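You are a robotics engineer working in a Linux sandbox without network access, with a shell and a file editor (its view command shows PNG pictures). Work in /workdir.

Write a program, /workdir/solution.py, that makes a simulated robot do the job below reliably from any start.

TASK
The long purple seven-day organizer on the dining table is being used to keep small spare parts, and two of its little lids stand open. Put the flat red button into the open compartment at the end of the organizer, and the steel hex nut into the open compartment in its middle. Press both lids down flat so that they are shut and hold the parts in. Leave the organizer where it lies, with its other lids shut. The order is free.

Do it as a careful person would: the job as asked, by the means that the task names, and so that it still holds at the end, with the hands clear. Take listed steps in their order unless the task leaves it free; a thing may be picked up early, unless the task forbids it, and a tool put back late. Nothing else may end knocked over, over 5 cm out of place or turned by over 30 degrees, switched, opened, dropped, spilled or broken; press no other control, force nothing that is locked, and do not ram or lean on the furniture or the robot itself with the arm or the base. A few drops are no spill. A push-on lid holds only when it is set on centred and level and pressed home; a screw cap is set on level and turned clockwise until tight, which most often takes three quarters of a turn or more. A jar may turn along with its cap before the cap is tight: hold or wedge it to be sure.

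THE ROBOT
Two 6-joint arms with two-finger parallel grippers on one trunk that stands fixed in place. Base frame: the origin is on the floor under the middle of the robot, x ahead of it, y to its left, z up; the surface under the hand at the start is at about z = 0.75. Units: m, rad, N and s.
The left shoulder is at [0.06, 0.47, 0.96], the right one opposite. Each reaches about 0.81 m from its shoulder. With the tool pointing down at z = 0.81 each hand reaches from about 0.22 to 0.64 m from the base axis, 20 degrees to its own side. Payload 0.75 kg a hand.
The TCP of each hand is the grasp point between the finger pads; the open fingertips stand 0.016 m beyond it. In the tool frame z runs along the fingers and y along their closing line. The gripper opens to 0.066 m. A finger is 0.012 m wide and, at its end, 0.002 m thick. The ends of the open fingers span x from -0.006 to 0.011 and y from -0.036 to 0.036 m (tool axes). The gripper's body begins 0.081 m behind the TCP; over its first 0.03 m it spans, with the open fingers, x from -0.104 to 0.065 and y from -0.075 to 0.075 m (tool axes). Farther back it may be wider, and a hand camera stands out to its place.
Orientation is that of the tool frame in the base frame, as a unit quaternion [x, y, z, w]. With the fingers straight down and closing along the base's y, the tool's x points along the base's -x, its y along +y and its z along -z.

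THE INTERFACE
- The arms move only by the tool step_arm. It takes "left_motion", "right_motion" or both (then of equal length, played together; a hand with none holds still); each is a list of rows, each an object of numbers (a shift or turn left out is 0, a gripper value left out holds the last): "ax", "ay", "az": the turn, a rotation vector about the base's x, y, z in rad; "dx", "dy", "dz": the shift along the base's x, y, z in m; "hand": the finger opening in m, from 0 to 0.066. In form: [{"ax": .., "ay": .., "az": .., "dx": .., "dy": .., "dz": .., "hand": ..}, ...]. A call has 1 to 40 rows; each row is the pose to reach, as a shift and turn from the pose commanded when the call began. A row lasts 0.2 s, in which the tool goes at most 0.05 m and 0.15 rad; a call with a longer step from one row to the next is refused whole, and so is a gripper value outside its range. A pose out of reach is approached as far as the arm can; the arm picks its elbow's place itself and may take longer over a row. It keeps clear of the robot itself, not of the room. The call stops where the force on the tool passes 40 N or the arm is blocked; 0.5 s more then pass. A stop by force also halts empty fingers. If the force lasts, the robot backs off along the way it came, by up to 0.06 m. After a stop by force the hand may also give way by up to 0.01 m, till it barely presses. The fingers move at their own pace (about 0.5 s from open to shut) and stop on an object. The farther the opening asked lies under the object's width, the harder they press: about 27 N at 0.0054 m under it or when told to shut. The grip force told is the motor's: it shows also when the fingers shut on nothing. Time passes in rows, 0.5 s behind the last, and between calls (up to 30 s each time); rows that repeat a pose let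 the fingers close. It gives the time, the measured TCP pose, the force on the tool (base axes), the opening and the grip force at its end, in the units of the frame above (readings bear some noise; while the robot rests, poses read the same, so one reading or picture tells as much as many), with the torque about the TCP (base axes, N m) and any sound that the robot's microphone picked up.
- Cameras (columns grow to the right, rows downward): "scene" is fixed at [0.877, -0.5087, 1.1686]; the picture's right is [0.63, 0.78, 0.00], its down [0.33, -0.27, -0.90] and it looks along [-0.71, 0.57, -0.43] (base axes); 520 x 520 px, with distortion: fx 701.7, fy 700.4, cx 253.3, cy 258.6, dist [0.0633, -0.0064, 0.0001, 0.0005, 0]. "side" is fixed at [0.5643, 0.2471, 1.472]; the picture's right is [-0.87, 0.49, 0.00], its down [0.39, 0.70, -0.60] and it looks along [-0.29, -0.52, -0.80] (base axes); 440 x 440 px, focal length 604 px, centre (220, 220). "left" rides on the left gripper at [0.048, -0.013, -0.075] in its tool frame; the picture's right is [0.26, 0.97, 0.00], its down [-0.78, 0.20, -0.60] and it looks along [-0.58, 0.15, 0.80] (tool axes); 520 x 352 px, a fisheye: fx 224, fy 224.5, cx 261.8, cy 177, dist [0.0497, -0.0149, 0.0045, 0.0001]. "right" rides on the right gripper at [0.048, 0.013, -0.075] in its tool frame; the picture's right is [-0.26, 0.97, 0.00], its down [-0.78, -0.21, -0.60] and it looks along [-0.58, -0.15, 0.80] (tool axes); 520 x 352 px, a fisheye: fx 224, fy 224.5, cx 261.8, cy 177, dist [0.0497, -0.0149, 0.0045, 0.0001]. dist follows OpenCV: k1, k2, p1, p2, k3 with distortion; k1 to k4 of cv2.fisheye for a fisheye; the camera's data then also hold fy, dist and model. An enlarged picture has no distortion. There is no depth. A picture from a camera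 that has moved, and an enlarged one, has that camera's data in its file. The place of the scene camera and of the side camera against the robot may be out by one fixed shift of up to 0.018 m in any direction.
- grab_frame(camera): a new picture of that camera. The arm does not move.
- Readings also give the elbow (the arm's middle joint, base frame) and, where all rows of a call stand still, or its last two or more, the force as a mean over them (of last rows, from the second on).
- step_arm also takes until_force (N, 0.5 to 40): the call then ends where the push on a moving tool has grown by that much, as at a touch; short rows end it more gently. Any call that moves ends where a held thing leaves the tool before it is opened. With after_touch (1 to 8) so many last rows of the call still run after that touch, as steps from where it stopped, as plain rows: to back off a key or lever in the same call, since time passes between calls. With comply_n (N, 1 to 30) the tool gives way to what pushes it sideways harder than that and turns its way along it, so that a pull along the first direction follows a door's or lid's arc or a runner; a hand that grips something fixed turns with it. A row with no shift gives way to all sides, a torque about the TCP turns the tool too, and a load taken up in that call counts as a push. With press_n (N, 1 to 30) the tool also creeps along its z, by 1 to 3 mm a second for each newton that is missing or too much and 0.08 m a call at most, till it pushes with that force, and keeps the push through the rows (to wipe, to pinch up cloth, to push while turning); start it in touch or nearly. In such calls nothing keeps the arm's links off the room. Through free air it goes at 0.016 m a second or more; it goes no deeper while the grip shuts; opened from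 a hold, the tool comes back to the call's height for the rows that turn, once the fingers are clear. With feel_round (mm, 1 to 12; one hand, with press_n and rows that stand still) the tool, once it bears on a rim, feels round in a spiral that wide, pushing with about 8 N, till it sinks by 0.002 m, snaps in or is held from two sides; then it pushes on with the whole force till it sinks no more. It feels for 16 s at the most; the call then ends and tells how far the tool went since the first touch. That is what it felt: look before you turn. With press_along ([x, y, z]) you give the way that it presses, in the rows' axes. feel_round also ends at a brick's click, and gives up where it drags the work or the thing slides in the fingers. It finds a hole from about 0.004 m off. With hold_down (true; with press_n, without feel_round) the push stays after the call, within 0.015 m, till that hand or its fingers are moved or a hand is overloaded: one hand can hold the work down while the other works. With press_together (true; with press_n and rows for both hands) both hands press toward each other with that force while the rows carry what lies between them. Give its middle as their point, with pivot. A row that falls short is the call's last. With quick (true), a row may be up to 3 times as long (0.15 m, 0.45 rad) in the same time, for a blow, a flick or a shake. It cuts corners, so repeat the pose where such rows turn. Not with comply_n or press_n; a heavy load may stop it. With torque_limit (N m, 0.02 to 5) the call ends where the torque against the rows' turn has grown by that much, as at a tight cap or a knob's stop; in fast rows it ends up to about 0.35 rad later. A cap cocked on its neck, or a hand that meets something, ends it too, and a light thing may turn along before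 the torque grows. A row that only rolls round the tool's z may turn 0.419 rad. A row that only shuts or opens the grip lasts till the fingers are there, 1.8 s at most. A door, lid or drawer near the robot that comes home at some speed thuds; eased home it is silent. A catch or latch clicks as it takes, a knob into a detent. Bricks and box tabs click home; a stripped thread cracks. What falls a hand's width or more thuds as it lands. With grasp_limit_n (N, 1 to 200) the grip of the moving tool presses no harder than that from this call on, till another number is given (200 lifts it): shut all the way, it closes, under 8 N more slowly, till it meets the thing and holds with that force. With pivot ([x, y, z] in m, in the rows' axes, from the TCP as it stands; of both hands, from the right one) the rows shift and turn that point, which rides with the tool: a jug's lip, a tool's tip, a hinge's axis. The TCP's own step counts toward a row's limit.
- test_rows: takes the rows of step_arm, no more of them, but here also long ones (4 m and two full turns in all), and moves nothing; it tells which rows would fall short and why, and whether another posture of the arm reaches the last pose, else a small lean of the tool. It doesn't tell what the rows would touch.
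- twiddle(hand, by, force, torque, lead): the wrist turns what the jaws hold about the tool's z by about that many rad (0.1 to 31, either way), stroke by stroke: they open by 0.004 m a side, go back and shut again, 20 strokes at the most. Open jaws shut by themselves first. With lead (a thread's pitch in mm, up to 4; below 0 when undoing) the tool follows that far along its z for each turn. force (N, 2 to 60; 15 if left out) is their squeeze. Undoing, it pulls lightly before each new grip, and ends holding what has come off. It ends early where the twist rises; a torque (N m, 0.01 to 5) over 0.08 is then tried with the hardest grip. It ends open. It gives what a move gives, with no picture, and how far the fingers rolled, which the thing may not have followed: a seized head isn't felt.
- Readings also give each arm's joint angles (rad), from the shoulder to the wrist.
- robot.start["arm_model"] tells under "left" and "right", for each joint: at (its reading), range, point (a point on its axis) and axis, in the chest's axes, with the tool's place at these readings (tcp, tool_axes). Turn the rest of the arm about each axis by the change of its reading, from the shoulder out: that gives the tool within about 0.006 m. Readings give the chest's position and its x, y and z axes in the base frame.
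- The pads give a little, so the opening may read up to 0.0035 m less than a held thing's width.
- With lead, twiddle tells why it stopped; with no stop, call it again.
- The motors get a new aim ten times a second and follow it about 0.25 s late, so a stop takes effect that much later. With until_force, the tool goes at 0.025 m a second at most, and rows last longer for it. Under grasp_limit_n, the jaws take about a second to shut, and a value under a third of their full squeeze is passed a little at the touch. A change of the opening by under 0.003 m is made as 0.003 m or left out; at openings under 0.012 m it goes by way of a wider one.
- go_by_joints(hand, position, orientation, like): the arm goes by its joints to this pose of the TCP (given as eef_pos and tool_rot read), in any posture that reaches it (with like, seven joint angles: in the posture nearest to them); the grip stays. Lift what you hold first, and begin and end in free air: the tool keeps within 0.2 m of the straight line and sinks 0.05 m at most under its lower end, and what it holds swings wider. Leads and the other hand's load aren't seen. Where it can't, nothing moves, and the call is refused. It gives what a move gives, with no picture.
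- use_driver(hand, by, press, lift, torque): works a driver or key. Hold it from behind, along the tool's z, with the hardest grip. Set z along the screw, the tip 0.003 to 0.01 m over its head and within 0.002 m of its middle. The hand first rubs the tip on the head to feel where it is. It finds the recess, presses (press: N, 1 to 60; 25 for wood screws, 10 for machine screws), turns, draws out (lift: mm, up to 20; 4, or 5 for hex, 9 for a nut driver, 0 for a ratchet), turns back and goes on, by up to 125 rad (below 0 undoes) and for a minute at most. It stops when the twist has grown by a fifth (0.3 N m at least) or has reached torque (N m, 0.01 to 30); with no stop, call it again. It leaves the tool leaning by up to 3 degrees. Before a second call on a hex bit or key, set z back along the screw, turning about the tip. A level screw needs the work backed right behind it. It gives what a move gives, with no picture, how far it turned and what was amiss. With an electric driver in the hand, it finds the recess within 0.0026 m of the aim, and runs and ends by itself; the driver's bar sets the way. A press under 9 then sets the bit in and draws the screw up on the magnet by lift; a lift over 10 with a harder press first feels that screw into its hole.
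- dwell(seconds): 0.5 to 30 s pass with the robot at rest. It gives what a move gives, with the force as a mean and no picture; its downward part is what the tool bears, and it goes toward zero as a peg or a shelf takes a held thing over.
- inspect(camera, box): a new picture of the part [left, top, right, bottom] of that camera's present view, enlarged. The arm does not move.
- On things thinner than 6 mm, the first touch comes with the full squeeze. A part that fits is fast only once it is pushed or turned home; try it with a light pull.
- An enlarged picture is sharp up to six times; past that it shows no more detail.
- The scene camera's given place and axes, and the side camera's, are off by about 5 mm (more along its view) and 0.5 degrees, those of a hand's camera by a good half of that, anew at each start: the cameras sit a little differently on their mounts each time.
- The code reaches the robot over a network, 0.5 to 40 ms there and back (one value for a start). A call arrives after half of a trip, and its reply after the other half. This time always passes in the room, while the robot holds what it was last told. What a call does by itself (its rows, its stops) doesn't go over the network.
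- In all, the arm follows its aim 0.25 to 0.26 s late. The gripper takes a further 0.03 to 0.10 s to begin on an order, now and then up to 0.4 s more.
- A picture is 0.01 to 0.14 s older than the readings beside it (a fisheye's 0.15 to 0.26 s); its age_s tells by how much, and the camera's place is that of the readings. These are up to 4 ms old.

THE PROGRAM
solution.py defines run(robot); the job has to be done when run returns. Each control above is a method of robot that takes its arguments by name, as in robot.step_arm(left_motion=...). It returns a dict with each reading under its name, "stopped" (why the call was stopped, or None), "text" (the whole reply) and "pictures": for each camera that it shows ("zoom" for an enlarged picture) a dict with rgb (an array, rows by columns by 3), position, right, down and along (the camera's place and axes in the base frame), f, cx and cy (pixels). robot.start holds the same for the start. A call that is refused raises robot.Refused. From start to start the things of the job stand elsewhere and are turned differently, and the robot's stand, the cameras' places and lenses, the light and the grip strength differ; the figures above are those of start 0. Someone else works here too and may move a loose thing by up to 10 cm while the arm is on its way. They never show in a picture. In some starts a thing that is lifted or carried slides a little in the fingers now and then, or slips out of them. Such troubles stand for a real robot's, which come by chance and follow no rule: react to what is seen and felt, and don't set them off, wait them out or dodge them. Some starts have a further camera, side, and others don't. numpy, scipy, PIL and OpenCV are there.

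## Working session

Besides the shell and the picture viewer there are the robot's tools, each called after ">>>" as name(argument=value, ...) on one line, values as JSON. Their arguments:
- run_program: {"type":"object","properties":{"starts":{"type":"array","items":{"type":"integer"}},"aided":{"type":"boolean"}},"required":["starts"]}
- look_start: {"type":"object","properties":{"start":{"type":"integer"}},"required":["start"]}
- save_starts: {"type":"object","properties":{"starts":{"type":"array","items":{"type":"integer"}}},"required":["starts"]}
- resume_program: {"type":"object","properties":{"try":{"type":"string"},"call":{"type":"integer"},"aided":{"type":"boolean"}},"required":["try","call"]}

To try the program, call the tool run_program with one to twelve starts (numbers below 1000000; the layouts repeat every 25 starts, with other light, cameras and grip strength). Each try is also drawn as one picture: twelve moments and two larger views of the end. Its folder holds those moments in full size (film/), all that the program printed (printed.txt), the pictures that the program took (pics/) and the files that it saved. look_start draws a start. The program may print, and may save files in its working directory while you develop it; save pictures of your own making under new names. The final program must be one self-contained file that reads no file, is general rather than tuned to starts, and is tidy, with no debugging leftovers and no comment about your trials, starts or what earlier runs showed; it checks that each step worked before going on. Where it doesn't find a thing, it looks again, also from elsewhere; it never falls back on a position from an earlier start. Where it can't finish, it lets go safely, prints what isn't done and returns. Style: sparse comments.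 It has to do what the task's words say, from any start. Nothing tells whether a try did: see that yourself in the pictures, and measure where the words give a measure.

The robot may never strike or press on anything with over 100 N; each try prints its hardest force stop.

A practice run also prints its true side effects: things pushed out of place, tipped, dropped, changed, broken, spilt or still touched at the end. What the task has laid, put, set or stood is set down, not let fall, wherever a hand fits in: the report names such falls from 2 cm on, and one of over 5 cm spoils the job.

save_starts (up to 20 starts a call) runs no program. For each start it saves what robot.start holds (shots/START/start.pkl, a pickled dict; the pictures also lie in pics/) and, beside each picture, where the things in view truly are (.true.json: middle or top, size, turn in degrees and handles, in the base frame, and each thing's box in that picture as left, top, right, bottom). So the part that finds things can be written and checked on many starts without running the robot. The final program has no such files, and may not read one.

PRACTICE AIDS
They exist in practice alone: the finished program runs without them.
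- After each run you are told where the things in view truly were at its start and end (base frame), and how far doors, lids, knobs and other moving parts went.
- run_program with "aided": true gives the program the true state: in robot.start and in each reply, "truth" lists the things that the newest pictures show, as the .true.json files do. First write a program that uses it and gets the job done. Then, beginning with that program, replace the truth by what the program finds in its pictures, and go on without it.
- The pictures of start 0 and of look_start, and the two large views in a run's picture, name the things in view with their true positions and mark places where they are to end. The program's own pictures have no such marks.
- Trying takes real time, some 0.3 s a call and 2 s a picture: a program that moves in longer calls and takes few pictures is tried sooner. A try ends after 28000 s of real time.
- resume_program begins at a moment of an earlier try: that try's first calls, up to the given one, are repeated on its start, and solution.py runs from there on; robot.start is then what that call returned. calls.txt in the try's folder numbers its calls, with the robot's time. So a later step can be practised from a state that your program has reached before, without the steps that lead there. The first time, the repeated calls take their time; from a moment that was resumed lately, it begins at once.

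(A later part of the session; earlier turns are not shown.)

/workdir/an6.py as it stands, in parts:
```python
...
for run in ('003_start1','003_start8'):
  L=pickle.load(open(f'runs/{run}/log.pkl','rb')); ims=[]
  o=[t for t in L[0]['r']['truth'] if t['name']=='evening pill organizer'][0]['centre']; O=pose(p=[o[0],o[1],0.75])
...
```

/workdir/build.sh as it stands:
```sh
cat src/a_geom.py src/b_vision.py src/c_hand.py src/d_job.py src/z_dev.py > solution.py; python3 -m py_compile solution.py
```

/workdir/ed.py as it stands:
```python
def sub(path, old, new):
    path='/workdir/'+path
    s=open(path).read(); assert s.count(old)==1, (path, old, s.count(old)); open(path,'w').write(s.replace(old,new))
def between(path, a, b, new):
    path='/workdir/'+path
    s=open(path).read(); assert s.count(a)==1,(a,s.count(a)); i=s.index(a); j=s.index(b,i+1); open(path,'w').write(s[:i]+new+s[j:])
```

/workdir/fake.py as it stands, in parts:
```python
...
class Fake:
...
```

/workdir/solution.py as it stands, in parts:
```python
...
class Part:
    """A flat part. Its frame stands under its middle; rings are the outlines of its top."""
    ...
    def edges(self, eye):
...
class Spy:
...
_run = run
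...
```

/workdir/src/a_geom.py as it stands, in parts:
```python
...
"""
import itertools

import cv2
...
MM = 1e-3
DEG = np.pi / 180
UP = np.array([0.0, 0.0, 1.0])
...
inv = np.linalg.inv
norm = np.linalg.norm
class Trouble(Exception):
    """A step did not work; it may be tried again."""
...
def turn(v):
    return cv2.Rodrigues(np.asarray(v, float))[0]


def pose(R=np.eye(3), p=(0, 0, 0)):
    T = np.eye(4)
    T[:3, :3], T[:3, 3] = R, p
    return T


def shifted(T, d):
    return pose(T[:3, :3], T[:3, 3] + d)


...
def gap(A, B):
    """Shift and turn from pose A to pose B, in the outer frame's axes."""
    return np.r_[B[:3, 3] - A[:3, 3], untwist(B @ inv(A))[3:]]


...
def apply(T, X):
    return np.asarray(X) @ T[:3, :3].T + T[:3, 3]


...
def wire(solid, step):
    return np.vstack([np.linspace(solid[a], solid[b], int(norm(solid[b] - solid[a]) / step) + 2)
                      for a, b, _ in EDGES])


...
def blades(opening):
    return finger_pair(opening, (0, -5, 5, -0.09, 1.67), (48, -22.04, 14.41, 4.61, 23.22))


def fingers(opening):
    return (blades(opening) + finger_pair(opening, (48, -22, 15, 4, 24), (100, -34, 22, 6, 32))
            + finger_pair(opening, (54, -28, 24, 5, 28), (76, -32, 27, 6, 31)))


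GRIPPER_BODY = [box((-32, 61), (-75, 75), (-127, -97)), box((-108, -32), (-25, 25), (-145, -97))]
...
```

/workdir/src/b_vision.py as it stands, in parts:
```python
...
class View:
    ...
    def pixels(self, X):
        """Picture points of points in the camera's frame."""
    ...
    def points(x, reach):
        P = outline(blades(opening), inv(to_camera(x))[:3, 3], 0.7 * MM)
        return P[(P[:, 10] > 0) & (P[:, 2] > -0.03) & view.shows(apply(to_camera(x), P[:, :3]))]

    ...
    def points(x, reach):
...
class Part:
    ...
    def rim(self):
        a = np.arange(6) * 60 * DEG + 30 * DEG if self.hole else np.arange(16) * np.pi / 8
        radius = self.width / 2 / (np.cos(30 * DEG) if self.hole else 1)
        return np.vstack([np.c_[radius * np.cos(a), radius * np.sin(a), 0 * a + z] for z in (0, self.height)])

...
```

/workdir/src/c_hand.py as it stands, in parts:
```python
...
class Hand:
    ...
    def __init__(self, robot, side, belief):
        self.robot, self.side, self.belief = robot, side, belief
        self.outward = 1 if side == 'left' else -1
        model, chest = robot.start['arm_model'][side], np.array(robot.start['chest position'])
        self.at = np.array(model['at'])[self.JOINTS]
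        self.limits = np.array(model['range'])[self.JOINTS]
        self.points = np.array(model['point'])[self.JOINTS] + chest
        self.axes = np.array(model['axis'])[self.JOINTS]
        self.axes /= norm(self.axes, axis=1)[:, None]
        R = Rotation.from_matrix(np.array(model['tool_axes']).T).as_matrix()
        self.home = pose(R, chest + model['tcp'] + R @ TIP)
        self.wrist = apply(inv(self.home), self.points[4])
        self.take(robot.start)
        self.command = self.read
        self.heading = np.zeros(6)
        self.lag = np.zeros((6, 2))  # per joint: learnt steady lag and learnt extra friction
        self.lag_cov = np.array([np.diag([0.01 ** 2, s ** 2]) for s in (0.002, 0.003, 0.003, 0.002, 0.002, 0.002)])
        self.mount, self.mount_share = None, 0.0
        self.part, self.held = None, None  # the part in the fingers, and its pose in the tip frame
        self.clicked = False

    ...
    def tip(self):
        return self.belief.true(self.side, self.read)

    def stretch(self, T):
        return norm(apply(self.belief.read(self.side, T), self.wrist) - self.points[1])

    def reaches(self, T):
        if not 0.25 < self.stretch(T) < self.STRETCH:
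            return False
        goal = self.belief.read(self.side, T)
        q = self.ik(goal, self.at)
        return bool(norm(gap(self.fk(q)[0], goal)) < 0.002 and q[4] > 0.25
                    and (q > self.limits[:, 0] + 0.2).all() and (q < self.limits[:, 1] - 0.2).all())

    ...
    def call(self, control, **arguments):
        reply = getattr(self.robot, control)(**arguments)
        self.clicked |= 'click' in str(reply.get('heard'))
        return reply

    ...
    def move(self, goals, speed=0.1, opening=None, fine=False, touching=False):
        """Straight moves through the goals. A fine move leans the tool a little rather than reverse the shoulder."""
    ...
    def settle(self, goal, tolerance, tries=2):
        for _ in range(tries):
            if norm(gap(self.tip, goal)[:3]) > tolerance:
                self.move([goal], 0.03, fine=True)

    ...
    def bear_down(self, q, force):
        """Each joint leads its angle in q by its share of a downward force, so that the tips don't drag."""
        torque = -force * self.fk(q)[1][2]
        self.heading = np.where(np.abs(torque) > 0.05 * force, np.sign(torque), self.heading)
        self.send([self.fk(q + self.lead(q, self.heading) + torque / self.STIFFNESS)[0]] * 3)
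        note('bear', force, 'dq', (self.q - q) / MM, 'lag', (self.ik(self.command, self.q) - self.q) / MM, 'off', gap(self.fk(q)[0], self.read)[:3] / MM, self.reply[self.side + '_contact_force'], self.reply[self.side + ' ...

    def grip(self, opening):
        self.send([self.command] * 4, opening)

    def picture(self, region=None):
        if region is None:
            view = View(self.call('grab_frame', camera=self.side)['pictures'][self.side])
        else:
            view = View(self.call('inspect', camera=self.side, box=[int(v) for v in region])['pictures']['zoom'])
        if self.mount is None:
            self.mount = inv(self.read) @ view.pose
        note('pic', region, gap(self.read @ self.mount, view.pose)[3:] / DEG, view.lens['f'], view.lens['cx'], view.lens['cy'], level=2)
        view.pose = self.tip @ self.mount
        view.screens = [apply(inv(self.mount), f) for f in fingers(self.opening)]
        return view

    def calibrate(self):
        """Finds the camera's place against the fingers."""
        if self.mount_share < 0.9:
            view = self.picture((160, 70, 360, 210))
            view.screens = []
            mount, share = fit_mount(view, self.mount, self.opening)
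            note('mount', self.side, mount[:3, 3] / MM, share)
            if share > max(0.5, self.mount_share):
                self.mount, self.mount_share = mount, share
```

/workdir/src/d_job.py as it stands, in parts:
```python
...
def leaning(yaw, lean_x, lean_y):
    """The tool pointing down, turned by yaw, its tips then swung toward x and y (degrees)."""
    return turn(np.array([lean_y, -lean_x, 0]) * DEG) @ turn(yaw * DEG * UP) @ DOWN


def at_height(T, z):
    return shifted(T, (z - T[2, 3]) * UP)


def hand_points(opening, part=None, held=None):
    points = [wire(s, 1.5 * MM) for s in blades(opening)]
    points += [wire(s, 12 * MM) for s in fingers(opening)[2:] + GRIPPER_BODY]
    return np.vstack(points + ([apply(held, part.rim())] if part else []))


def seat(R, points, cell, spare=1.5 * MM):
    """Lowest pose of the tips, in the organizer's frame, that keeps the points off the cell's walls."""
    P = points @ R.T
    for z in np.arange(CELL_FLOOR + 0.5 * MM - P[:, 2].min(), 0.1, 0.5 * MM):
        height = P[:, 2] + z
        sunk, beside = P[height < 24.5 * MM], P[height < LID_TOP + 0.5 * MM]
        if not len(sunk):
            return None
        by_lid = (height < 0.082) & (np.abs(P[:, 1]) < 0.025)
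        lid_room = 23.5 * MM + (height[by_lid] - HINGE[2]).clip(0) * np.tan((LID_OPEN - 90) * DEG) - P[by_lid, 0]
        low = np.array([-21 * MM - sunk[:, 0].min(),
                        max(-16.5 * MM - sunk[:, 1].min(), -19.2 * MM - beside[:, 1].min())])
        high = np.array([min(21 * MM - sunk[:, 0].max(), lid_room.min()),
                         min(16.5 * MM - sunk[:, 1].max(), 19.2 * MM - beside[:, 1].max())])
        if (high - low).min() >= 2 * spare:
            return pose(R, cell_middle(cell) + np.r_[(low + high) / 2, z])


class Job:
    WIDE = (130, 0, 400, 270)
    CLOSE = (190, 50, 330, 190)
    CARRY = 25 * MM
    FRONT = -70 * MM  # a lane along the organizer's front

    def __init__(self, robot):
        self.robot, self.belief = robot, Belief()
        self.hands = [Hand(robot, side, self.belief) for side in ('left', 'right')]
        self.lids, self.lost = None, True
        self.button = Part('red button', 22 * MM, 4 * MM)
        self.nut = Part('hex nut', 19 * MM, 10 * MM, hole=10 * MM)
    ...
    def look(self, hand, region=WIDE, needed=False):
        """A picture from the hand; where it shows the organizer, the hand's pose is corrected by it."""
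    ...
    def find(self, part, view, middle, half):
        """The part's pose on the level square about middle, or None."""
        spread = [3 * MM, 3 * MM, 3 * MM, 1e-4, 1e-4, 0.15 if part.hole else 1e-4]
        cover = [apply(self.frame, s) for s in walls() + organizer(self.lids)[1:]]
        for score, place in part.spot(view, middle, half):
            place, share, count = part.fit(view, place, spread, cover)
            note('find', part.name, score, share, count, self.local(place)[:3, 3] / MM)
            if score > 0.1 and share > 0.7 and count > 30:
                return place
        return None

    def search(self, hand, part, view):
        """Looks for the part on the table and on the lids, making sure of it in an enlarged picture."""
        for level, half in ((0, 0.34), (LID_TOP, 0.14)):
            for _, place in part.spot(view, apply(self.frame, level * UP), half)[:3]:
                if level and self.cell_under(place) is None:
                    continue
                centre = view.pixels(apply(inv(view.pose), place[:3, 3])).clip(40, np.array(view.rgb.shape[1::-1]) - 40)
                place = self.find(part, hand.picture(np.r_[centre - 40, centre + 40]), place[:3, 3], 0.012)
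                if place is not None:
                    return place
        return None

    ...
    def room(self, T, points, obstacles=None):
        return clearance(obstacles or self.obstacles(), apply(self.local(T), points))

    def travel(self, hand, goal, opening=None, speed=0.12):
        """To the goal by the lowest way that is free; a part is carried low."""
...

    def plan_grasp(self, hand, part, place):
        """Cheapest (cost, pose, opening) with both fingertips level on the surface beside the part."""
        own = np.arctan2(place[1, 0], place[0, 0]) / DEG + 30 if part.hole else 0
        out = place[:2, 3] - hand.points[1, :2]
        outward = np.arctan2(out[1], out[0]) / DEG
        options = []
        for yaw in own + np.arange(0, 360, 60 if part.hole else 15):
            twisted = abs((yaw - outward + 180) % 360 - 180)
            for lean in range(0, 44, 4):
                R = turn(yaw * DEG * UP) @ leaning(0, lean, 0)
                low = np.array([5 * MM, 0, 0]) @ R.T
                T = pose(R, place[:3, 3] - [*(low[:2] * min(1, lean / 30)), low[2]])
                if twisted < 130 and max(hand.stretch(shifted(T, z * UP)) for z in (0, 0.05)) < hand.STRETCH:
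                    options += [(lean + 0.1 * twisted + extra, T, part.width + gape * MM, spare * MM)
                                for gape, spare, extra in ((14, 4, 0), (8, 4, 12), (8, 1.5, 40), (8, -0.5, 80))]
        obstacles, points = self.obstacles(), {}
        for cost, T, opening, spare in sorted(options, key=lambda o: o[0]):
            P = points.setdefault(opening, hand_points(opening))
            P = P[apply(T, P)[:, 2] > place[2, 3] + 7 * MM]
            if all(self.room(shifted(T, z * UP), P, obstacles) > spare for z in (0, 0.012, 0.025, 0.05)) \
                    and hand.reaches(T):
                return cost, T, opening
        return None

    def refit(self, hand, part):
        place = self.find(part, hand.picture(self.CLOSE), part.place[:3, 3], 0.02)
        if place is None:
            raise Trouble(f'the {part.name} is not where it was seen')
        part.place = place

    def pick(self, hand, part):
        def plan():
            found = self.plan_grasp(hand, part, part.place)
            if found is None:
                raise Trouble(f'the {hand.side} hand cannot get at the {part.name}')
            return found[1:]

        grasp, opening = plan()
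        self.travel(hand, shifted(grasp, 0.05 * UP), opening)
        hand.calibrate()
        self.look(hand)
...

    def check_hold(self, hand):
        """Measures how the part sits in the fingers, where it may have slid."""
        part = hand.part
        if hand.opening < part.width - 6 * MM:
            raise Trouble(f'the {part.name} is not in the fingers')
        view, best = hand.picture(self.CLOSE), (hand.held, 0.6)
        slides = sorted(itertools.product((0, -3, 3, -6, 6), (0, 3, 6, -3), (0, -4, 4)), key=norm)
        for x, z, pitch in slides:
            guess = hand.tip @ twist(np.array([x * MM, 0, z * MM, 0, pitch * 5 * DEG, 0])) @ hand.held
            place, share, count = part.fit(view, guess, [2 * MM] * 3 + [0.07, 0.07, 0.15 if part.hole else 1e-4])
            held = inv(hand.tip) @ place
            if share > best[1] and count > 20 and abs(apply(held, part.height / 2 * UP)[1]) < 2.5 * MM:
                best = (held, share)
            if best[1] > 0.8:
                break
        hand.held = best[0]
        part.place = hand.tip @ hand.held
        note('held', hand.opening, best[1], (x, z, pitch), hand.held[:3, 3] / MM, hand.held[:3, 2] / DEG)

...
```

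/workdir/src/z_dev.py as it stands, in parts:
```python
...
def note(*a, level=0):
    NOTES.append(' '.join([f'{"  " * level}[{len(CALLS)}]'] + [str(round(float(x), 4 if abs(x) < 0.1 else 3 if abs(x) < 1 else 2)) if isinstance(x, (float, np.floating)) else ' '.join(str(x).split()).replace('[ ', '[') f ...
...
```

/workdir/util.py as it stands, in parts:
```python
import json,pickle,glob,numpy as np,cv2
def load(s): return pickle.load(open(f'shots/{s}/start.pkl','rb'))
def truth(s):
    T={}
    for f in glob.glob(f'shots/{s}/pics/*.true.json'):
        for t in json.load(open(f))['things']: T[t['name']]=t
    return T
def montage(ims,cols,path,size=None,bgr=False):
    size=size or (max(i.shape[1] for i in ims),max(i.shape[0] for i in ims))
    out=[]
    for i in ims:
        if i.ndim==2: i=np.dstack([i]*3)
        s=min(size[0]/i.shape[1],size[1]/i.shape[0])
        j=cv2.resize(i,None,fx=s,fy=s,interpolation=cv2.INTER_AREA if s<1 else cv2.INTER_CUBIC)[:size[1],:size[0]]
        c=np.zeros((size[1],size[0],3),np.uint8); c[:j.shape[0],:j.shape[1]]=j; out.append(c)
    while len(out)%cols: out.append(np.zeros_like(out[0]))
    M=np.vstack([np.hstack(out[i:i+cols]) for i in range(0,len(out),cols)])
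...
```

```bash
cd /workdir && python3 - <<'E'
from ed import *
sub('src/a_geom.py','import itertools\n','import functools\nimport itertools\n')
between('src/d_job.py','def hand_points(','def seat(','''@functools.lru_cache(64)
def gripper_points(opening):
    return np.vstack([wire(s, 1.5 * MM) for s in blades(opening)]
                     + [wire(s, 12 * MM) for s in fingers(opening)[2:] + GRIPPER_BODY])


def hand_points(opening, part=None, held=None):
    return np.vstack([gripper_points(opening)] + ([apply(held, part.rim())] if part else []))


''')
sub('src/c_hand.py','''    def calibrate(self):''','''    def close_up(self, point):
        """An enlarged picture of a few centimetres about the point."""
        lens, C = self.fisheye, apply(inv(self.tip @ self.mount), point)
        half = np.clip(lens.lens['f'] * 0.035 / norm(C), 40, 80)
        centre = lens.pixels(C).clip(half, np.array(lens.rgb.shape[1::-1]) - half)
        return self.picture(np.r_[centre - half, centre + half])

    def calibrate(self):''')
sub('src/c_hand.py','''        self.mount, self.mount_share = None, 0.0
''','''        self.fisheye = View(robot.start['pictures'][side])
        self.mount, self.mount_share = inv(self.read) @ self.fisheye.pose, 0.0
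''')
sub('src/c_hand.py','''        if self.mount is None:
            self.mount = inv(self.read) @ view.pose
''','')
sub('src/d_job.py','''                centre = view.pixels(apply(inv(view.pose), place[:3, 3])).clip(40, np.array(view.rgb.shape[1::-1]) - 40)
                place = self.find(part, hand.picture(np.r_[centre - 40, centre + 40]), place[:3, 3], 0.012)
''','''                place = self.find(part, hand.close_up(place[:3, 3]), place[:3, 3], 0.012)
''')
sub('src/d_job.py',"    CLOSE = (190, 50, 330, 190)\n","")
sub('src/d_job.py',"hand.picture(self.CLOSE), (hand.held, 0.6)","hand.close_up(hand.tip[:3, 3]), (hand.held, 0.6)")
between('src/d_job.py','    def plan_grasp(','    def check_hold(','''    def plan_grasp(self, hand, part, place):
        """Cheapest (cost, pose, opening, way up) with both fingertips level on the surface beside the part."""
        own = np.arctan2(place[1, 0], place[0, 0]) / DEG + 30 if part.hole else 0
        out = place[:2, 3] - hand.points[1, :2]
        outward = np.arctan2(out[1], out[0]) / DEG
        options = []
        for step, lean in itertools.product(range(0, 360, 10), range(0, 48, 4)):
            twisted = abs((own + step - outward + 180) % 360 - 180)
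            skew = abs((step + 30) % 60 - 30) if part.hole else 0
            R = turn((own + step) * DEG * UP) @ leaning(0, lean, 0)
            low = 5 * MM * R[:, 0]
            T = pose(R, place[:3, 3] - [*(low[:2] * min(1, lean / 30)), low[2]])
            if twisted < 130 and max(hand.stretch(shifted(T, z * UP)) for z in (0, 0.05)) < hand.STRETCH:
                cost, width = lean + 0.1 * twisted + (40 + skew) * (skew > 0), part.width + 3 * MM * (skew > 0)
                for gape, spare, extra in ((14, 4, 0), (8, 4, 12), (8, 2, 40), (8, 0, 80)):
                    options += [(cost + extra + slant, T, width + gape * MM, way, spare * MM)
                                for way, slant in ((UP, 0), (R[:, 2] / R[2, 2], 10))]
        obstacles = self.obstacles()
        for cost, T, opening, way, spare in sorted(options, key=lambda o: o[0]):
            P = hand_points(opening)
            P = P[apply(T, P)[:, 2] > place[2, 3] + 7 * MM]
            if all(self.room(shifted(T, z * way), P, obstacles) > spare for z in (0, 0.008, 0.016, 0.024, 0.05)) \\
                    and hand.reaches(T):
                return cost, T, opening, way
        return None

    def refit(self, hand, part):
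        place = self.find(part, hand.close_up(part.place[:3, 3]), part.place[:3, 3], 0.02)
        if place is None:
            raise Trouble(f'the {part.name} is not where it was seen')
        part.place = place

    def pick(self, hand, part):
        def plan():
            found = self.plan_grasp(hand, part, part.place)
            if found is None:
                raise Trouble(f'the {hand.side} hand cannot get at the {part.name}')
            return found[1:]

        def above(height):
            return pose(grasp[:3, :3], part.place[:3, 3] + offset + height * (way if height > 0 else UP))

        grasp, opening, way = plan()
        self.travel(hand, shifted(grasp, 0.05 * way), opening)
        hand.calibrate()
        self.look(hand)
        self.refit(hand, part)
        grasp, opening, way = plan()
        offset = grasp[:3, 3] - part.place[:3, 3]
        hand.move([above(0.045), above(0.018)], 0.05, opening)
        self.look(hand)
        self.refit(hand, part)
        for _ in range(3):
            if norm(gap(hand.tip, above(hand.tip[2, 3] - grasp[2, 3]))[:2]) > 6 * MM:
                hand.move([at_height(hand.tip, grasp[2, 3] + 0.018), above(0.018)], 0.04)
            hand.move([above(6 * MM)], 0.03, fine=True)
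            hand.settle(above(5 * MM), 1.6 * MM)
            hand.move([above(1 * MM), above(-3 * MM)], 0.02, fine=True, touching=True)
            self.refit(hand, part)
            if gap(above(0), hand.tip)[2] > 1 * MM:
                hand.bear_down(hand.q, 4)
                self.refit(hand, part)
            miss = gap(above(0), hand.tip)
            note('down', miss[:3] / MM, 'in tip', apply(inv(hand.tip), part.place[:3, 3]) / MM, 'lean', grasp[:3, 2] / DEG)
            if norm(miss[:2]) < 3.5 * MM and miss[2] < part.height / 2:
                break
        hand.grip(0.0)
        note('grip', hand.opening, hand.reply[hand.side + '_finger_force'])
        hand.part, hand.held = part, inv(hand.tip) @ part.place
        hand.held[1, 3] = 0
        if part.hole and hand.opening < part.width + 0.5 * MM:
            skew = np.arctan2(hand.held[1, 1], hand.held[1, 0])
            hand.held = hand.held @ pose(turn(((skew + 30 * DEG) % (60 * DEG) - 30 * DEG) * UP))
        hand.move([shifted(hand.tip, 0.018 * way)], 0.04)
        self.check_hold(hand)

''')
E
sh build.sh; (python3 fake.py 1 slip; python3 fake.py 3 near) > /tmp/a.txt & (python3 fake.py 7 none; python3 fake.py 4 far; python3 fake.py 5 box) > /tmp/b.txt; wait; cat /tmp/a.txt /tmp/b.txt | cut -c1-600 | tail -40
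```

```text
Trying again: the left arm was stopped: the held thing left the tool
Trying again: the right arm was stopped: the held thing left the tool
Trying again: the right arm was stopped: the held thing left the tool
1 slip END {'nut': array([ 1.2, -6.4,  2. ]), 'button': array([  3.6, 106.6,   2. ])} [0, 0] {3, 6} 79 78s ['button falls 25 to [-64.4 209.7]', 'event slip call 20', 'button falls 15 to [  3.6 106.6]', 'nut falls 37 to [-34.6  -0. ]', 'event slip call 98', 'nut falls 43 to [ 1.2 -6.4]', 'event slip call 128']
Trying again: the red button is not where it was seen
Trying again: the hex nut is not where it was seen
3 near END {'nut': array([ 1.6, -0.1,  2. ]), 'button': array([  1.1, 108.7,   2. ])} [0, 0] {3, 6} 67 67s ['event moved button call 9', 'button falls 11 to [  1.1 108.7]', 'event moved nut call 78', 'nut falls 7 to [ 1.6 -0.1]']
Trying again: the hex nut is not where it was seen
Trying again: the hex nut is not where it was seen
Trying again: the hex nut is not where it was seen
Trying again: the hex nut is not where it was seen
Trying again: the hex nut is not where it was seen
Trying again: the hex nut is not where it was seen
Trying again: the hex nut is not where it was seen
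Not done: the hex nut is not in its compartment.
7 none END {'nut': array([-139.6,  -79.8,    0. ]), 'button': array([  2.7, 107.7,   2. ])} [110, 0] {6} 95 112s ['button falls 11 to [  2.7 107.7]', 'nut falls 0 to [-139.6  -79.8]']
Trying again: the red button is not where it was seen
Trying again: the hex nut is not where it was seen
4 far END {'nut': array([ 1.5, -0.1,  2. ]), 'button': array([  1. , 108.8,   2. ])} [0, 0] {3, 6} 62 49s ['event moved button call 6', 'button falls 10 to [  1.  108.8]', 'event moved nut call 68', 'nut falls 7 to [ 1.5 -0.1]']
Trying again: the organizer was not seen where it was expected
Trying again: the organizer was not seen where it was expected
5 box END {'nut': array([ 1.6, -0. ,  2. ]), 'button': array([  2.5, 107.1,   2. ])} [0, 0] {3, 6} 83 36s ['event moved organizer call 20', 'button falls 0 to [-89.2  83.4]', 'button falls 12 to [  2.5 107.1]', 'event moved organizer call 98', 'nut falls 0 to [-76.1 103.2]', 'nut falls 7 to [ 1.6 -0. ]']
```

```bash
cd /workdir && grep -v ' pic ' /tmp/notes_7_none.txt | grep  'find hex' | sed -n 5,12p | cut -c1-200;  grep ' pic ' /tmp/notes_7_none.txt | grep -E '\[(89|90|91)\]'
```

```text
[86] find hex nut 0.866 0.986 71 [-139.4 -80.1 0.1]
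[90] find hex nut 0.535 0.319 23 [-139.3 -80.2 -1.5]
[100] find hex nut 0.864 0.986 71 [-139.3 -80.1 0. ]
[104] find hex nut 0.536 0.486 35 [-139.7 -79.8 -0.7]
[114] find hex nut 0.867 0.986 71 [-139.4 -80.1 0.1]
[118] find hex nut 0.532 0.389 28 [-139.5 -80. -1.1]
[128] find hex nut 0.866 0.986 71 [-139.4 -80.1 0.1]
[132] find hex nut 0.535 0.458 33 [-139.9 -79.6 -0.1]
    [89] pic (130, 0, 400, 270) [-0. 0. -0.] 321.97 275.72 360.48
    [90] pic [215.6 17.9 327.1 129.4] [-0. 0. -0.] 825.3 238.31 703.32
```

```bash
cd /workdir && cat > /tmp/dbg.py <<'E'
import sys; sys.path.insert(0,'/workdir')
import fake,solution as S
from solution import *
from util import *
F=fake.Fake(7); F.lids[6]=0; F.P['nut']=None
ims=[]
orig=Part.fit
def fit(self,view,place,spread,cover=()):
    out=orig(self,view,place,spread,cover)
    if self.hole and out[1]<0.6:
        im=np.ascontiguousarray(view.rgb.astype(np.uint8))
        for pl,c in((place,(0,255,0)),(out[0],(255,0,0))):
            for u in view.pixels(apply(inv(view.pose)@pl,self.edges(np.zeros(3))[:,:3])): cv2.circle(im,tuple(int(a) for a in u),1,c,-1)
        montage([im],1,'/workdir/m.png',(700,700)); raise SystemExit
    return out
Part.fit=fit
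S._run(S.Spy(fake.Fake(7)))
E
python3 /tmp/dbg.py
```

```text
(no output)
```

View /workdir/m.png

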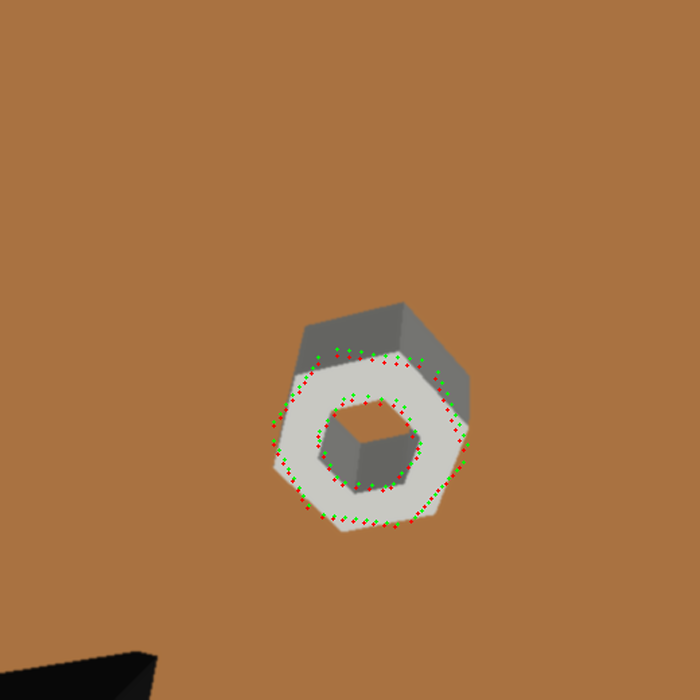

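```bash
cd /workdir && python3 - <<'E'
from ed import *
sub('src/d_job.py','''            place, share, count = part.fit(view, place, spread, cover)
''','''            fits = [part.fit(view, place @ pose(turn(yaw * DEG * UP)), spread, cover)
                    for yaw in ((0, 20, 40) if part.hole else (0,))]
            place, share, count = max(fits, key=lambda f: f[2])
''')
E
sh build.sh; python3 fake.py 7 none
```

```text
Trying again: the organizer was not seen where it was expected
Trying again: the organizer was not seen where it was expected
Trying again: the organizer was not seen where it was expected
Not done: the lid over the hex nut has not clicked shut.
7 none END {'nut': array([ 5.9, -0.6,  2. ]), 'button': array([  2.7, 107.7,   2. ])} [110, 0] {6} 66 37s ['button falls 11 to [  2.7 107.7]', 'nut falls 0 to [-139.6  -79.8]', 'nut falls 13 to [ 5.9 -0.6]']
```

>>> run_program(starts=[0,7])

```text
start 0: the program ran to its end; ended at 149 s after 147 calls; force stops 0; side effects: none; picture: runs/007_start0/film.png
truly, at the start (base frame, m): lost button middle [0.388, -0.019, 0.752], turned -87.0 degrees; sunday cell of the evening pill organizer top [0.51, -0.047, 0.752], turned -90.0 degrees; hex nut middle [0.375, -0.257, 0.755], turned 26.0 degrees; wednesday cell of the evening pill organizer top [0.51, -0.155, 0.752], turned -90.0 degrees; sunday lid of the evening pill organizer middle [0.545, -0.047, 0.802], turned to 110.0 degrees (shut 0.0, open 110.0); wednesday lid of the evening pill organizer middle [0.545, -0.155, 0.802], turned to 110.0 degrees (shut 0.0, open 110.0); saturday lid of the evening pill organizer middle [0.505, -0.263, 0.776], turned to -0.0 degrees (shut 0.0, open 110.0); friday lid of the evening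 pill organizer middle [0.505, -0.227, 0.776], turned to -0.0 degrees (shut 0.0, open 110.0); thursday lid of the evening pill organizer middle [0.505, -0.191, 0.776], turned to -0.0 degrees (shut 0.0, open 110.0); monday lid of the evening pill organizer middle [0.505, -0.083, 0.776], turned to -0.0 degrees (shut 0.0, open 110.0); tuesday lid of the evening pill organizer middle [0.505, -0.119, 0.776], turned to -0.0 degrees (shut 0.0, open 110.0); evening pill organizer middle [0.51, -0.155, 0.762], turned -90.0 degrees; fork middle [0.5, -0.435, 0.752], turned 0.0 degrees; bunch of keys middle [0.62, 0.25, 0.753], turned -90.0 degrees; apple middle [0.703, -0.122, 0.788], turned -91.0 degrees
truly, at the end (base frame, m): lost button middle [0.508, -0.05, 0.755], turned -48.0 degrees; sunday cell of the evening pill organizer top [0.504, -0.05, 0.752], turned -89.0 degrees; hex nut middle [0.507, -0.158, 0.758], turned 61.0 degrees; wednesday cell of the evening pill organizer top [0.506, -0.158, 0.752], turned -89.0 degrees; sunday lid of the evening pill organizer middle [0.499, -0.05, 0.776], turned to -0.0 degrees (shut 0.0, open 110.0); wednesday lid of the evening pill organizer middle [0.501, -0.158, 0.776], turned to -0.0 degrees (shut 0.0, open 110.0); saturday lid of the evening pill organizer middle [0.502, -0.266, 0.776], turned to -0.0 degrees (shut 0.0, open 110.0); friday lid of the evening pill organizer middle [0.502, -0.23, 0.776], turned to -0.0 degrees (shut 0.0, open 110.0); thursday lid of the evening pill organizer middle [0.501, -0.194, 0.776], turned to -0.0 degrees (shut 0.0, open 110.0); fork middle [0.5, -0.435, 0.752], turned 0.0 degrees; evening pill organizer middle [0.506, -0.158, 0.762], turned -89.0 degrees; tuesday lid of the evening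 pill organizer middle [0.5, -0.122, 0.776], turned to -0.0 degrees (shut 0.0, open 110.0); monday lid of the evening pill organizer middle [0.5, -0.086, 0.776], turned to -0.0 degrees (shut 0.0, open 110.0); bunch of keys middle [0.62, 0.25, 0.753], turned -90.0 degrees
truly, parts that move: sunday lid of the evening pill organizer turns from 0 (shut) to 110 (open) degrees: 110 at the start, -0 to 110 on the way, -0 at the end; wednesday lid of the evening pill organizer turns from 0 (shut) to 110 (open) degrees: 110 at the start, -0 to 110 on the way, -0 at the end; saturday lid of the evening pill organizer turns from 0 (shut) to 110 (open) degrees: -0 at the start, -0 to -0 on the way, -0 at the end; friday lid of the evening pill organizer turns from 0 (shut) to 110 (open) degrees: -0 at the start, -0 to -0 on the way, -0 at the end; thursday lid of the evening pill organizer turns from 0 (shut) to 110 (open) degrees: -0 at the start, -0 to -0 on the way, -0 at the end; monday lid of the evening pill organizer turns from 0 (shut) to 110 (open) degrees: -0 at the start, -0 to -0 on the way, -0 at the end; tuesday lid of the evening pill organizer turns from 0 (shut) to 110 (open) degrees: -0 at the start, -0 to -0 on the way, -0 at the end
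Trying again: the red button is not where it was seen

start 7: the program ran to its end; ended at 183 s after 171 calls; force stops 0; side effects: none; picture: runs/007_start7/film.png
truly, at the start (base frame, m): lost button middle [0.49, 0.097, 0.752], turned -64.0 degrees; sunday cell of the evening pill organizer top [0.56, 0.153, 0.752], turned -90.0 degrees; hex nut middle [0.479, -0.152, 0.755], turned 165.0 degrees; wednesday cell of the evening pill organizer top [0.56, 0.045, 0.752], turned -90.0 degrees; sunday lid of the evening pill organizer middle [0.595, 0.153, 0.802], turned to 110.0 degrees (shut 0.0, open 110.0); wednesday lid of the evening pill organizer middle [0.595, 0.045, 0.802], turned to 110.0 degrees (shut 0.0, open 110.0); saturday lid of the evening pill organizer middle [0.555, -0.063, 0.776], turned to -0.0 degrees (shut 0.0, open 110.0); friday lid of the evening pill organizer middle [0.555, -0.027, 0.776], turned to -0.0 degrees (shut 0.0, open 110.0); monday lid of the evening pill organizer middle [0.555, 0.117, 0.776], turned to -0.0 degrees (shut 0.0, open 110.0); thursday lid of the evening pill organizer middle [0.555, 0.009, 0.776], turned to -0.0 degrees (shut 0.0, open 110.0); tuesday lid of the evening pill organizer middle [0.555, 0.081, 0.776], turned to -0.0 degrees (shut 0.0, open 110.0); fork middle [0.55, -0.235, 0.752], turned 0.0 degrees; evening pill organizer middle [0.56, 0.045, 0.762], turned -90.0 degrees
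truly, at the end (base frame, m): lost button middle [0.559, 0.153, 0.755], turned -124.0 degrees; sunday cell of the evening pill organizer top [0.557, 0.153, 0.752], turned -90.0 degrees; hex nut middle [0.564, 0.044, 0.758], turned 123.0 degrees; wednesday cell of the evening pill organizer top [0.558, 0.045, 0.752], turned -90.0 degrees; sunday lid of the evening pill organizer middle [0.552, 0.153, 0.776], turned to -0.0 degrees (shut 0.0, open 110.0); wednesday lid of the evening pill organizer middle [0.593, 0.045, 0.802], turned to 110.0 degrees (shut 0.0, open 110.0); fork middle [0.55, -0.235, 0.752], turned 0.0 degrees; monday lid of the evening pill organizer middle [0.552, 0.117, 0.776], turned to -0.0 degrees (shut 0.0, open 110.0); sausage middle [0.611, -0.434, 0.767]; dinner plate middle [0.61, -0.435, 0.763], turned -90.0 degrees; tuesday lid of the evening pill organizer middle [0.553, 0.081, 0.776], turned to -0.0 degrees (shut 0.0, open 110.0); saturday lid of the evening pill organizer middle [0.554, -0.063, 0.776], turned to -0.0 degrees (shut 0.0, open 110.0); evening pill organizer middle [0.558, 0.045, 0.762], turned -90.0 degrees; bunch of keys middle [0.67, 0.35, 0.753], turned -90.0 degrees; friday lid of the evening pill organizer middle [0.554, -0.027, 0.776], turned to -0.0 degrees (shut 0.0, open 110.0)
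truly, parts that move: sunday lid of the evening pill organizer turns from 0 (shut) to 110 (open) degrees: 110 at the start, -0 to 110 on the way, -0 at the end; wednesday lid of the evening pill organizer turns from 0 (shut) to 110 (open) degrees: 110 at the start, 110 to 110 on the way, 110 at the end; saturday lid of the evening pill organizer turns from 0 (shut) to 110 (open) degrees: -0 at the start, -0 to -0 on the way, -0 at the end; friday lid of the evening pill organizer turns from 0 (shut) to 110 (open) degrees: -0 at the start, -0 to -0 on the way, -0 at the end; monday lid of the evening pill organizer turns from 0 (shut) to 110 (open) degrees: -0 at the start, -0 to -0 on the way, -0 at the end; thursday lid of the evening pill organizer turns from 0 (shut) to 110 (open) degrees: -0 at the start, -0 to -0 on the way, -0 at the end; tuesday lid of the evening pill organizer turns from 0 (shut) to 110 (open) degrees: -0 at the start, -0 to -0 on the way, -0 at the end
Trying again: the organizer was not seen where it was expected
Trying again: the organizer was not seen where it was expected
Trying again: the organizer was not seen where it was expected
Not done: the lid over the hex nut has not clicked shut.
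```

```bash
cd /workdir && grep -E ' pic ' runs/007_start0/notes.txt | awk 'NR<8' | cut -c1-150; grep -vE ' pic |travel|  .* move' runs/007_start0/notes.txt | sed -n 1,200p | grep -E 'find red|down|grip|bear|touch|pressed|lid|HEARD|part at|STOP' | cut -c1-210; echo; grep -vE ' pic |travel' runs/007_start7/notes.txt | grep -E 'down|grip|bear|touch|pressed|lid|HEARD|part at|STOP' | cut -c1-210;  grep -vE ' pic |travel' runs/007_start7/notes.txt | tail -22 | head -12| cut -c1-200
```

```text
    [4] pic (160, 70, 360, 210) [0. 0. -0.1] 509.7 265.2 358.9
    [5] pic None [0. 0.1 -0. ] 224.0 261.8 177.0
    [6] pic [264.2 213.4 344.2 293.4] [0. 0.1 -0. ] 1225.0 -1.2 -197.8
    [7] pic [237.3 220.9 317.3 300.9] [0. 0.1 -0. ] 1242.8 164.3 -241.3
    [8] pic [222.7 222.9 302.7 302.9] [0. 0.1 -0. ] 1251.1 258.4 -253.9
    [10] pic None [-0. 0. 0.1] 224.0 261.8 177.0
    [11] pic [281.8 19.6 361.8 99.6] [-0. 0. 0.1] 986.2 -59.6 875.2
[6] find red button 0.211 0.203 13 [314.1 54.8 0.3]
[7] find red button 0.243 0.359 23 [323. -8.8 0.3]
[7] find red button 0.125 0.25 16 [341.3 -6.5 0.5]
[8] find red button 0.143 0.344 22 [338.1 -34. 0.6]
[8] find red button 0.0623 0.188 12 [318. -39.3 -0.6]
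[11] find red button 0.596 0.953 61 [-120.8 136.7 -2.6]
[20] find red button 0.18 0.188 12 [313.2 50.3 0.2]
[21] find red button 0.185 0.234 15 [341.1 50.6 -0.7]
[22] find red button 0.217 0.328 21 [341. -12.7 0.6]
[22] find red button 0.0753 0.188 12 [329. -23.4 -0.1]
[25] find red button 0.19 0.219 14 [316.6 50.5 0.2]
[25] find red button 0.0462 0.297 19 [329.8 41.5 0.3]
[26] find red button 0.288 0.891 57 [-156.4 62.5 -2.4]
[29] find red button 0.598 1.0 64 [-154.7 64. -3.2]
[32] find red button 0.576 1.0 64 [-154.4 63.4 -3.8]
[37] find red button 0.559 1.0 64 [-153.9 64. -3. ]
[38] bear 4 dq [-0. 0. -0. -0. -0. -2.] lag [5. 18.5 -6.9 -6.7 6.3 7.3] off [0. -0. -0.] [4.3, 4.2, 13.7] [-0.16, 0.45, 0.05] False
[39] find red button 0.569 1.0 64 [-153.9 63.9 -2.9]
[39] down [0.7 0.5 2.3] in tip [0.8 0.2 2.4] lean [0. 0. -57.3]
[42] find red button 0.565 1.0 64 [-153.6 63.8 -2.9]
[43] bear 4 dq [-0. -0.4 0.8 0. -0.7 0. ] lag [-0.4 17.4 -6.3 -6.7 6.7 2.7] off [-0. -0.1 0. ] [2.9, 5.8, 13.1] [-0.27, 0.3, 0.06] False
[44] find red button 0.563 0.984 63 [-153.7 63.7 -2.7]
[44] down [0.3 0.3 2.3] in tip [0.4 0. 2.3] lean [0. 0. -57.3]
[47] find red button 0.564 1.0 64 [-153.8 63.8 -3. ]
[48] bear 4 dq [0. -1.6 3.1 0. -3.4 0. ] lag [5.1 17.5 -8.1 -12. 9.6 11.3] off [-0.1 -0.1 -0. ] [7.6, 10.1, 11.1] [-0.35, 0.42, 0.12] False
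[49] find red button 0.561 1.0 64 [-153.9 63.7 -3.1]
[49] down [0.7 -1.1 2.5] in tip [-0.4 1.3 2.5] lean [0. 0. -57.3]
[50] grip 0.0201 26.7
[69] part at [4.8 0.2 13.7] miss [0.5 0.2 -0.4]
[72] find red button 0.634 0.938 45 [4. 107.7 0.6]
[78] lid right [19.6 15.8 -51.5]
[83] touch [0.4 0.1 2.9]
[84] bear 4 dq [0.7 -1.2 5.3 -1.8 -6.6 -0. ] lag [0.4 18.1 -16.7 6.3 19.4 -3.5] off [0.1 0.1 -0.8] [17.5, 14.7, 10.9] [-0.32, 0.37, -0.02] False
[85] bear 8 dq [0.7 -5.5 14.4 -1.8 -14.4 0. ] lag [0.3 32.1 -20.8 5.9 28.1 -3.5] off [-0. 0. -0.9] [18.7, 17.3, 12.7] [-0.21, 0.37, 0.05] False
[86] bear 12 dq [-0.5 -5.8 16.9 1.8 -13.7 -1. ] lag [1.6 42.1 -18.2 2. 28.4 -2.5] off [-0.6 -0.5 -1.5] [11.9, 10.6, 14.3] [-0.19, 0.1, -0.05] False
[87] HEARD click
[87] bear 16 dq [1.9 -13.5 36.4 2. -22.4 -1. ] lag [-0.9 59.5 -32.7 1.4 38. -2.5] off [-3.3 -1. -2.8] [-9.6, -9.9, 16.2] [0.4, -0.3, -0.04] True
[88] pressed [-0.3 -0.4 0.4]
[102] down [1.9 0.8 -0.9] in tip [1.8 1.1 -0.9] lean [0. 0. -57.3]
[103] grip 0.018 27.3
[124] part at [1.3 -0.1 10.1] miss [0.2 0.7 -0.1]
[133] lid right [5.1 3.1 -57. ]
[140] touch [0.7 3.5 2.2]
[141] bear 4 dq [0. 0. 0. 0. 0. 0.] lag [-0.9 19.1 -13.1 -0.9 13.4 -2.7] off [0. 0. 0.] [-2.1, -1.4, 9.3] [-0.09, 0.16, 0.04] False
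[142] bear 8 dq [0.5 -0.4 3.3 -0.8 -3.6 -1. ] lag [-1.3 27.9 -12.1 -0.4 16.7 -1.7] off [-0.3 -0.1 -0.7] [-10.2, -7.6, 9.7] [0.32, -0.31, -0.04] False
[143] HEARD click
[143] bear 12 dq [0. 3.2 2.3 -1. -3.3 -1. ] lag [-0.9 32.9 -6.8 -0.5 16.2 -1.7] off [-0.4 -0.5 -2.3] [-2.0, 0.8, 13.9] [-0.03, -0.09, 0.01] True
[144] pressed [0.2 3.4 0. ]

[17] bear 4 dq [-0.1 -1.2 2.4 0. -2. 2. ] lag [1.1 28.2 -25.1 -9.8 16.6 10.1] off [-0.1 0.1 0. ] [4.8, -5.8, 11.6] [-0.19, 0.4, -0.09] False
[18] down [-0.3 -0.7 3.6] in tip [1. 0.8 3.8] lean [3.5 -2. -57.2]
[22] bear 4 dq [-0. -0.1 0.7 0. -1.3 3. ] lag [1. 27.2 -25.1 -9.8 18.1 6.8] off [0. -0.1 -0.1] [5.6, -7.0, 9.9] [-0.08, 0.45, -0.05] False
[23] down [0.3 -0.2 3.4] in tip [1.2 0. 3.7] lean [3.5 -2. -57.2]
[27] bear 4 dq [-0.1 -0.9 1.9 -0.1 -1.7 -0. ] lag [1.1 26.3 -25.5 -9.7 17.5 7.7] off [0. 0.1 -0. ] [10.2, -11.2, 11.1] [0.02, 0.55, 0.09] False
[28] down [0.7 -0.3 3.5] in tip [1.7 -0.1 3.7] lean [3.5 -2. -57.2]
[29] grip 0.0204 22.4
[51] part at [1.9 -0.2 12.9] miss [-0.3 -0.1 0.9]
[60] lid left [17.2 -9.5 -53.8]
[67] touch [0.2 0.8 2.4]
[68] bear 4 dq [0.2 -0.5 2.9 0. -6. 0. ] lag [5.2 39.7 -55.4 -6.1 39.5 3.8] off [0.4 -0.5 -0.6] [19.0, -12.1, 9.9] [0.08, 0.52, 0.05] False
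[69] bear 8 dq [0.9 -1. 4.5 -1.4 -7. 2. ] lag [4.4 49.5 -52.3 -3.7 40.4 1.9] off [0.2 -0.5 -0.7] [20.2, -13.9, 11.6] [-0.11, 0.43, 0.13] False
[70] bear 12 dq [1.3 -4.6 11.9 -0.3 -8.7 4. ] lag [4. 62.5 -55. -3.9 42.1 -0.1] off [-0.9 -0.3 -0.8] [-8.8, 7.4, 12.9] [-0.44, -0.13, 0.02] False
[71] bear 16 dq [1.4 -4.4 11.4 -0.2 -7.5 4. ] lag [3.9 71.6 -49.8 -2.9 40.8 -0.1] off [-1. -0.3 -0.8] [-1.3, 2.1, 18.0] [-0.34, 0.15, 0.06] False
[72] bear 20 dq [1.2 -3.7 15.2 -0.3 -13.1 4. ] lag [4.2 80.3 -49. -1.9 46.2 -0.1] off [-0.9 -0.2 -2.3] [-14.1, 12.2, 19.0] [-0.57, -0.04, 0.01] False
[73] HEARD click
[73] bear 24 dq [0.4 -2.5 15.6 0.1 -11.2 5. ] lag [4.9 88.5 -44.6 -1.4 44.3 -1.1] off [-1.3 0.5 -3.1] [-2.8, 4.0, 22.6] [-0.47, -0.21, 0.06] True
[74] pressed [-0.1 1.2 0. ]
[98] down [2. 3.2 -0.1] in tip [2.9 -2.4 -0.1] lean [0. 0. -57.3]
[101] down [-0.9 0.9 -0.1] in tip [-0.6 -1.2 -0.1] lean [0. 0. -57.3]
[102] grip 0.0183 21.4
[132] down [0.2 0.4 -0.6] in tip [3.1 -0.3 0. ] lean [10.9 -16.3 -53.8]
[133] grip 0.0183 22.2
[152] part at [5.1 -1. 15.2] miss [-0.4 0.1 -0.1]
  [144] move left 2 miss [-0.1 0.2 1.5] lag [4.8 4.1 -9.4 -33.8 -26.9 32.2] F [-16.4, 12.0, 3.8] st 0.562
[145] look left share 0.825 193 jump [0.4 0. 0.5] [-0.3 0.1 -0.3] tip [5.7 -2.7 37.7]
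[146] held 0.0183 0.982 (0, 0, 0) [2.4 -0.2 0.7] [-18.4 0.5 -54.3]
[146] step 21.0 [-0.3 -0.2 -11.2]
  [147] move left 3 miss [-0.1 0.1 0. ] lag [9. 4.6 -1.8 -34.6 -22.4 34.3] F [6.0, -3.7, 5.0] st 0.562
[148] look left share 0.821 206 jump [0.2 -0. 0.4] [-0.1 -0.3 0.1] tip [5.5 -2.8 26.8]
[149] held 0.0183 1.0 (0, 0, 0) [2.4 -0.2 0.7] [-18.3 0.5 -54.3]
[149] step 0.0 [-0.1 -0.1 -9.8]
  [150] move left 2 miss [-0.6 0. 0.1] lag [7.8 5.2 -2.1 -32. -24.4 28.7] F [0.7, 0.6, 5.7] st 0.562
[151] look left share 0.905 219 jump [0.2 0.1 -0.3] [0.1 -0.4 0.1] tip [5. -2.9 16.7]
[152] held 0.0183 1.0 (0, 0, 0) [2.4 -0.2 0.7] [-18.2 0.6 -54.3]
[152] part at [5.1 -1. 15.2] miss [-0.4 0.1 -0.1]
```

```bash
cd /workdir && cat > mont.py <<'E'
import sys,pickle,cv2,numpy as np
from util import montage
# usage: mont.py run:call[,call..] ... (call = the number in square brackets in notes.txt)
ims=[]
for a in sys.argv[1:]:
    run,cs=a.split(':'); st,C=pickle.load(open(f'runs/{run}/log.pkl','rb'))
    for c in cs.split(','):
        c=int(c)
        while not C[c-1][2]['pictures']: c+=1
        im=np.ascontiguousarray(list(C[c-1][2]['pictures'].values())[0]['rgb']); cv2.putText(im,f'{run[4:]} {c}',(5,25),0,0.8,(255,255,0),2); ims.append(im)
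montage(ims,min(4,len(ims)),'m.png',(360,360) if len(ims)>2 else (600,600))
E
grep -vE ' pic |travel' runs/007_start7/notes.txt | grep -E 'look' | tail -5 | cut -c1-200; python3 mont.py 007_start0:29,39,52,72 007_start7:18,31,157,158
```

```text
[151] look left share 0.905 219 jump [0.2 0.1 -0.3] [0.1 -0.4 0.1] tip [5. -2.9 16.7]
[155] look left share 0.888 245 jump [-1.4 0.3 -1.2] [-0.1 0. -0.4] tip [5.7 -4.3 51.8]
[157] look left share 1.0 68 jump [1.1 5.5 -2. ] [-0.5 -1. -0.6] tip [79.4 5.3 98.4]
[162] look left share 0.402 35 jump [-2.4 0.7 -2.4] [0.3 -0.3 -0.5] tip [77.7 -1.5 102. ]
[167] look left share 0.407 37 jump [-1.7 0.7 -1.6] [0.2 -0.2 -0.5] tip [76.9 -0.9 102.1]
```

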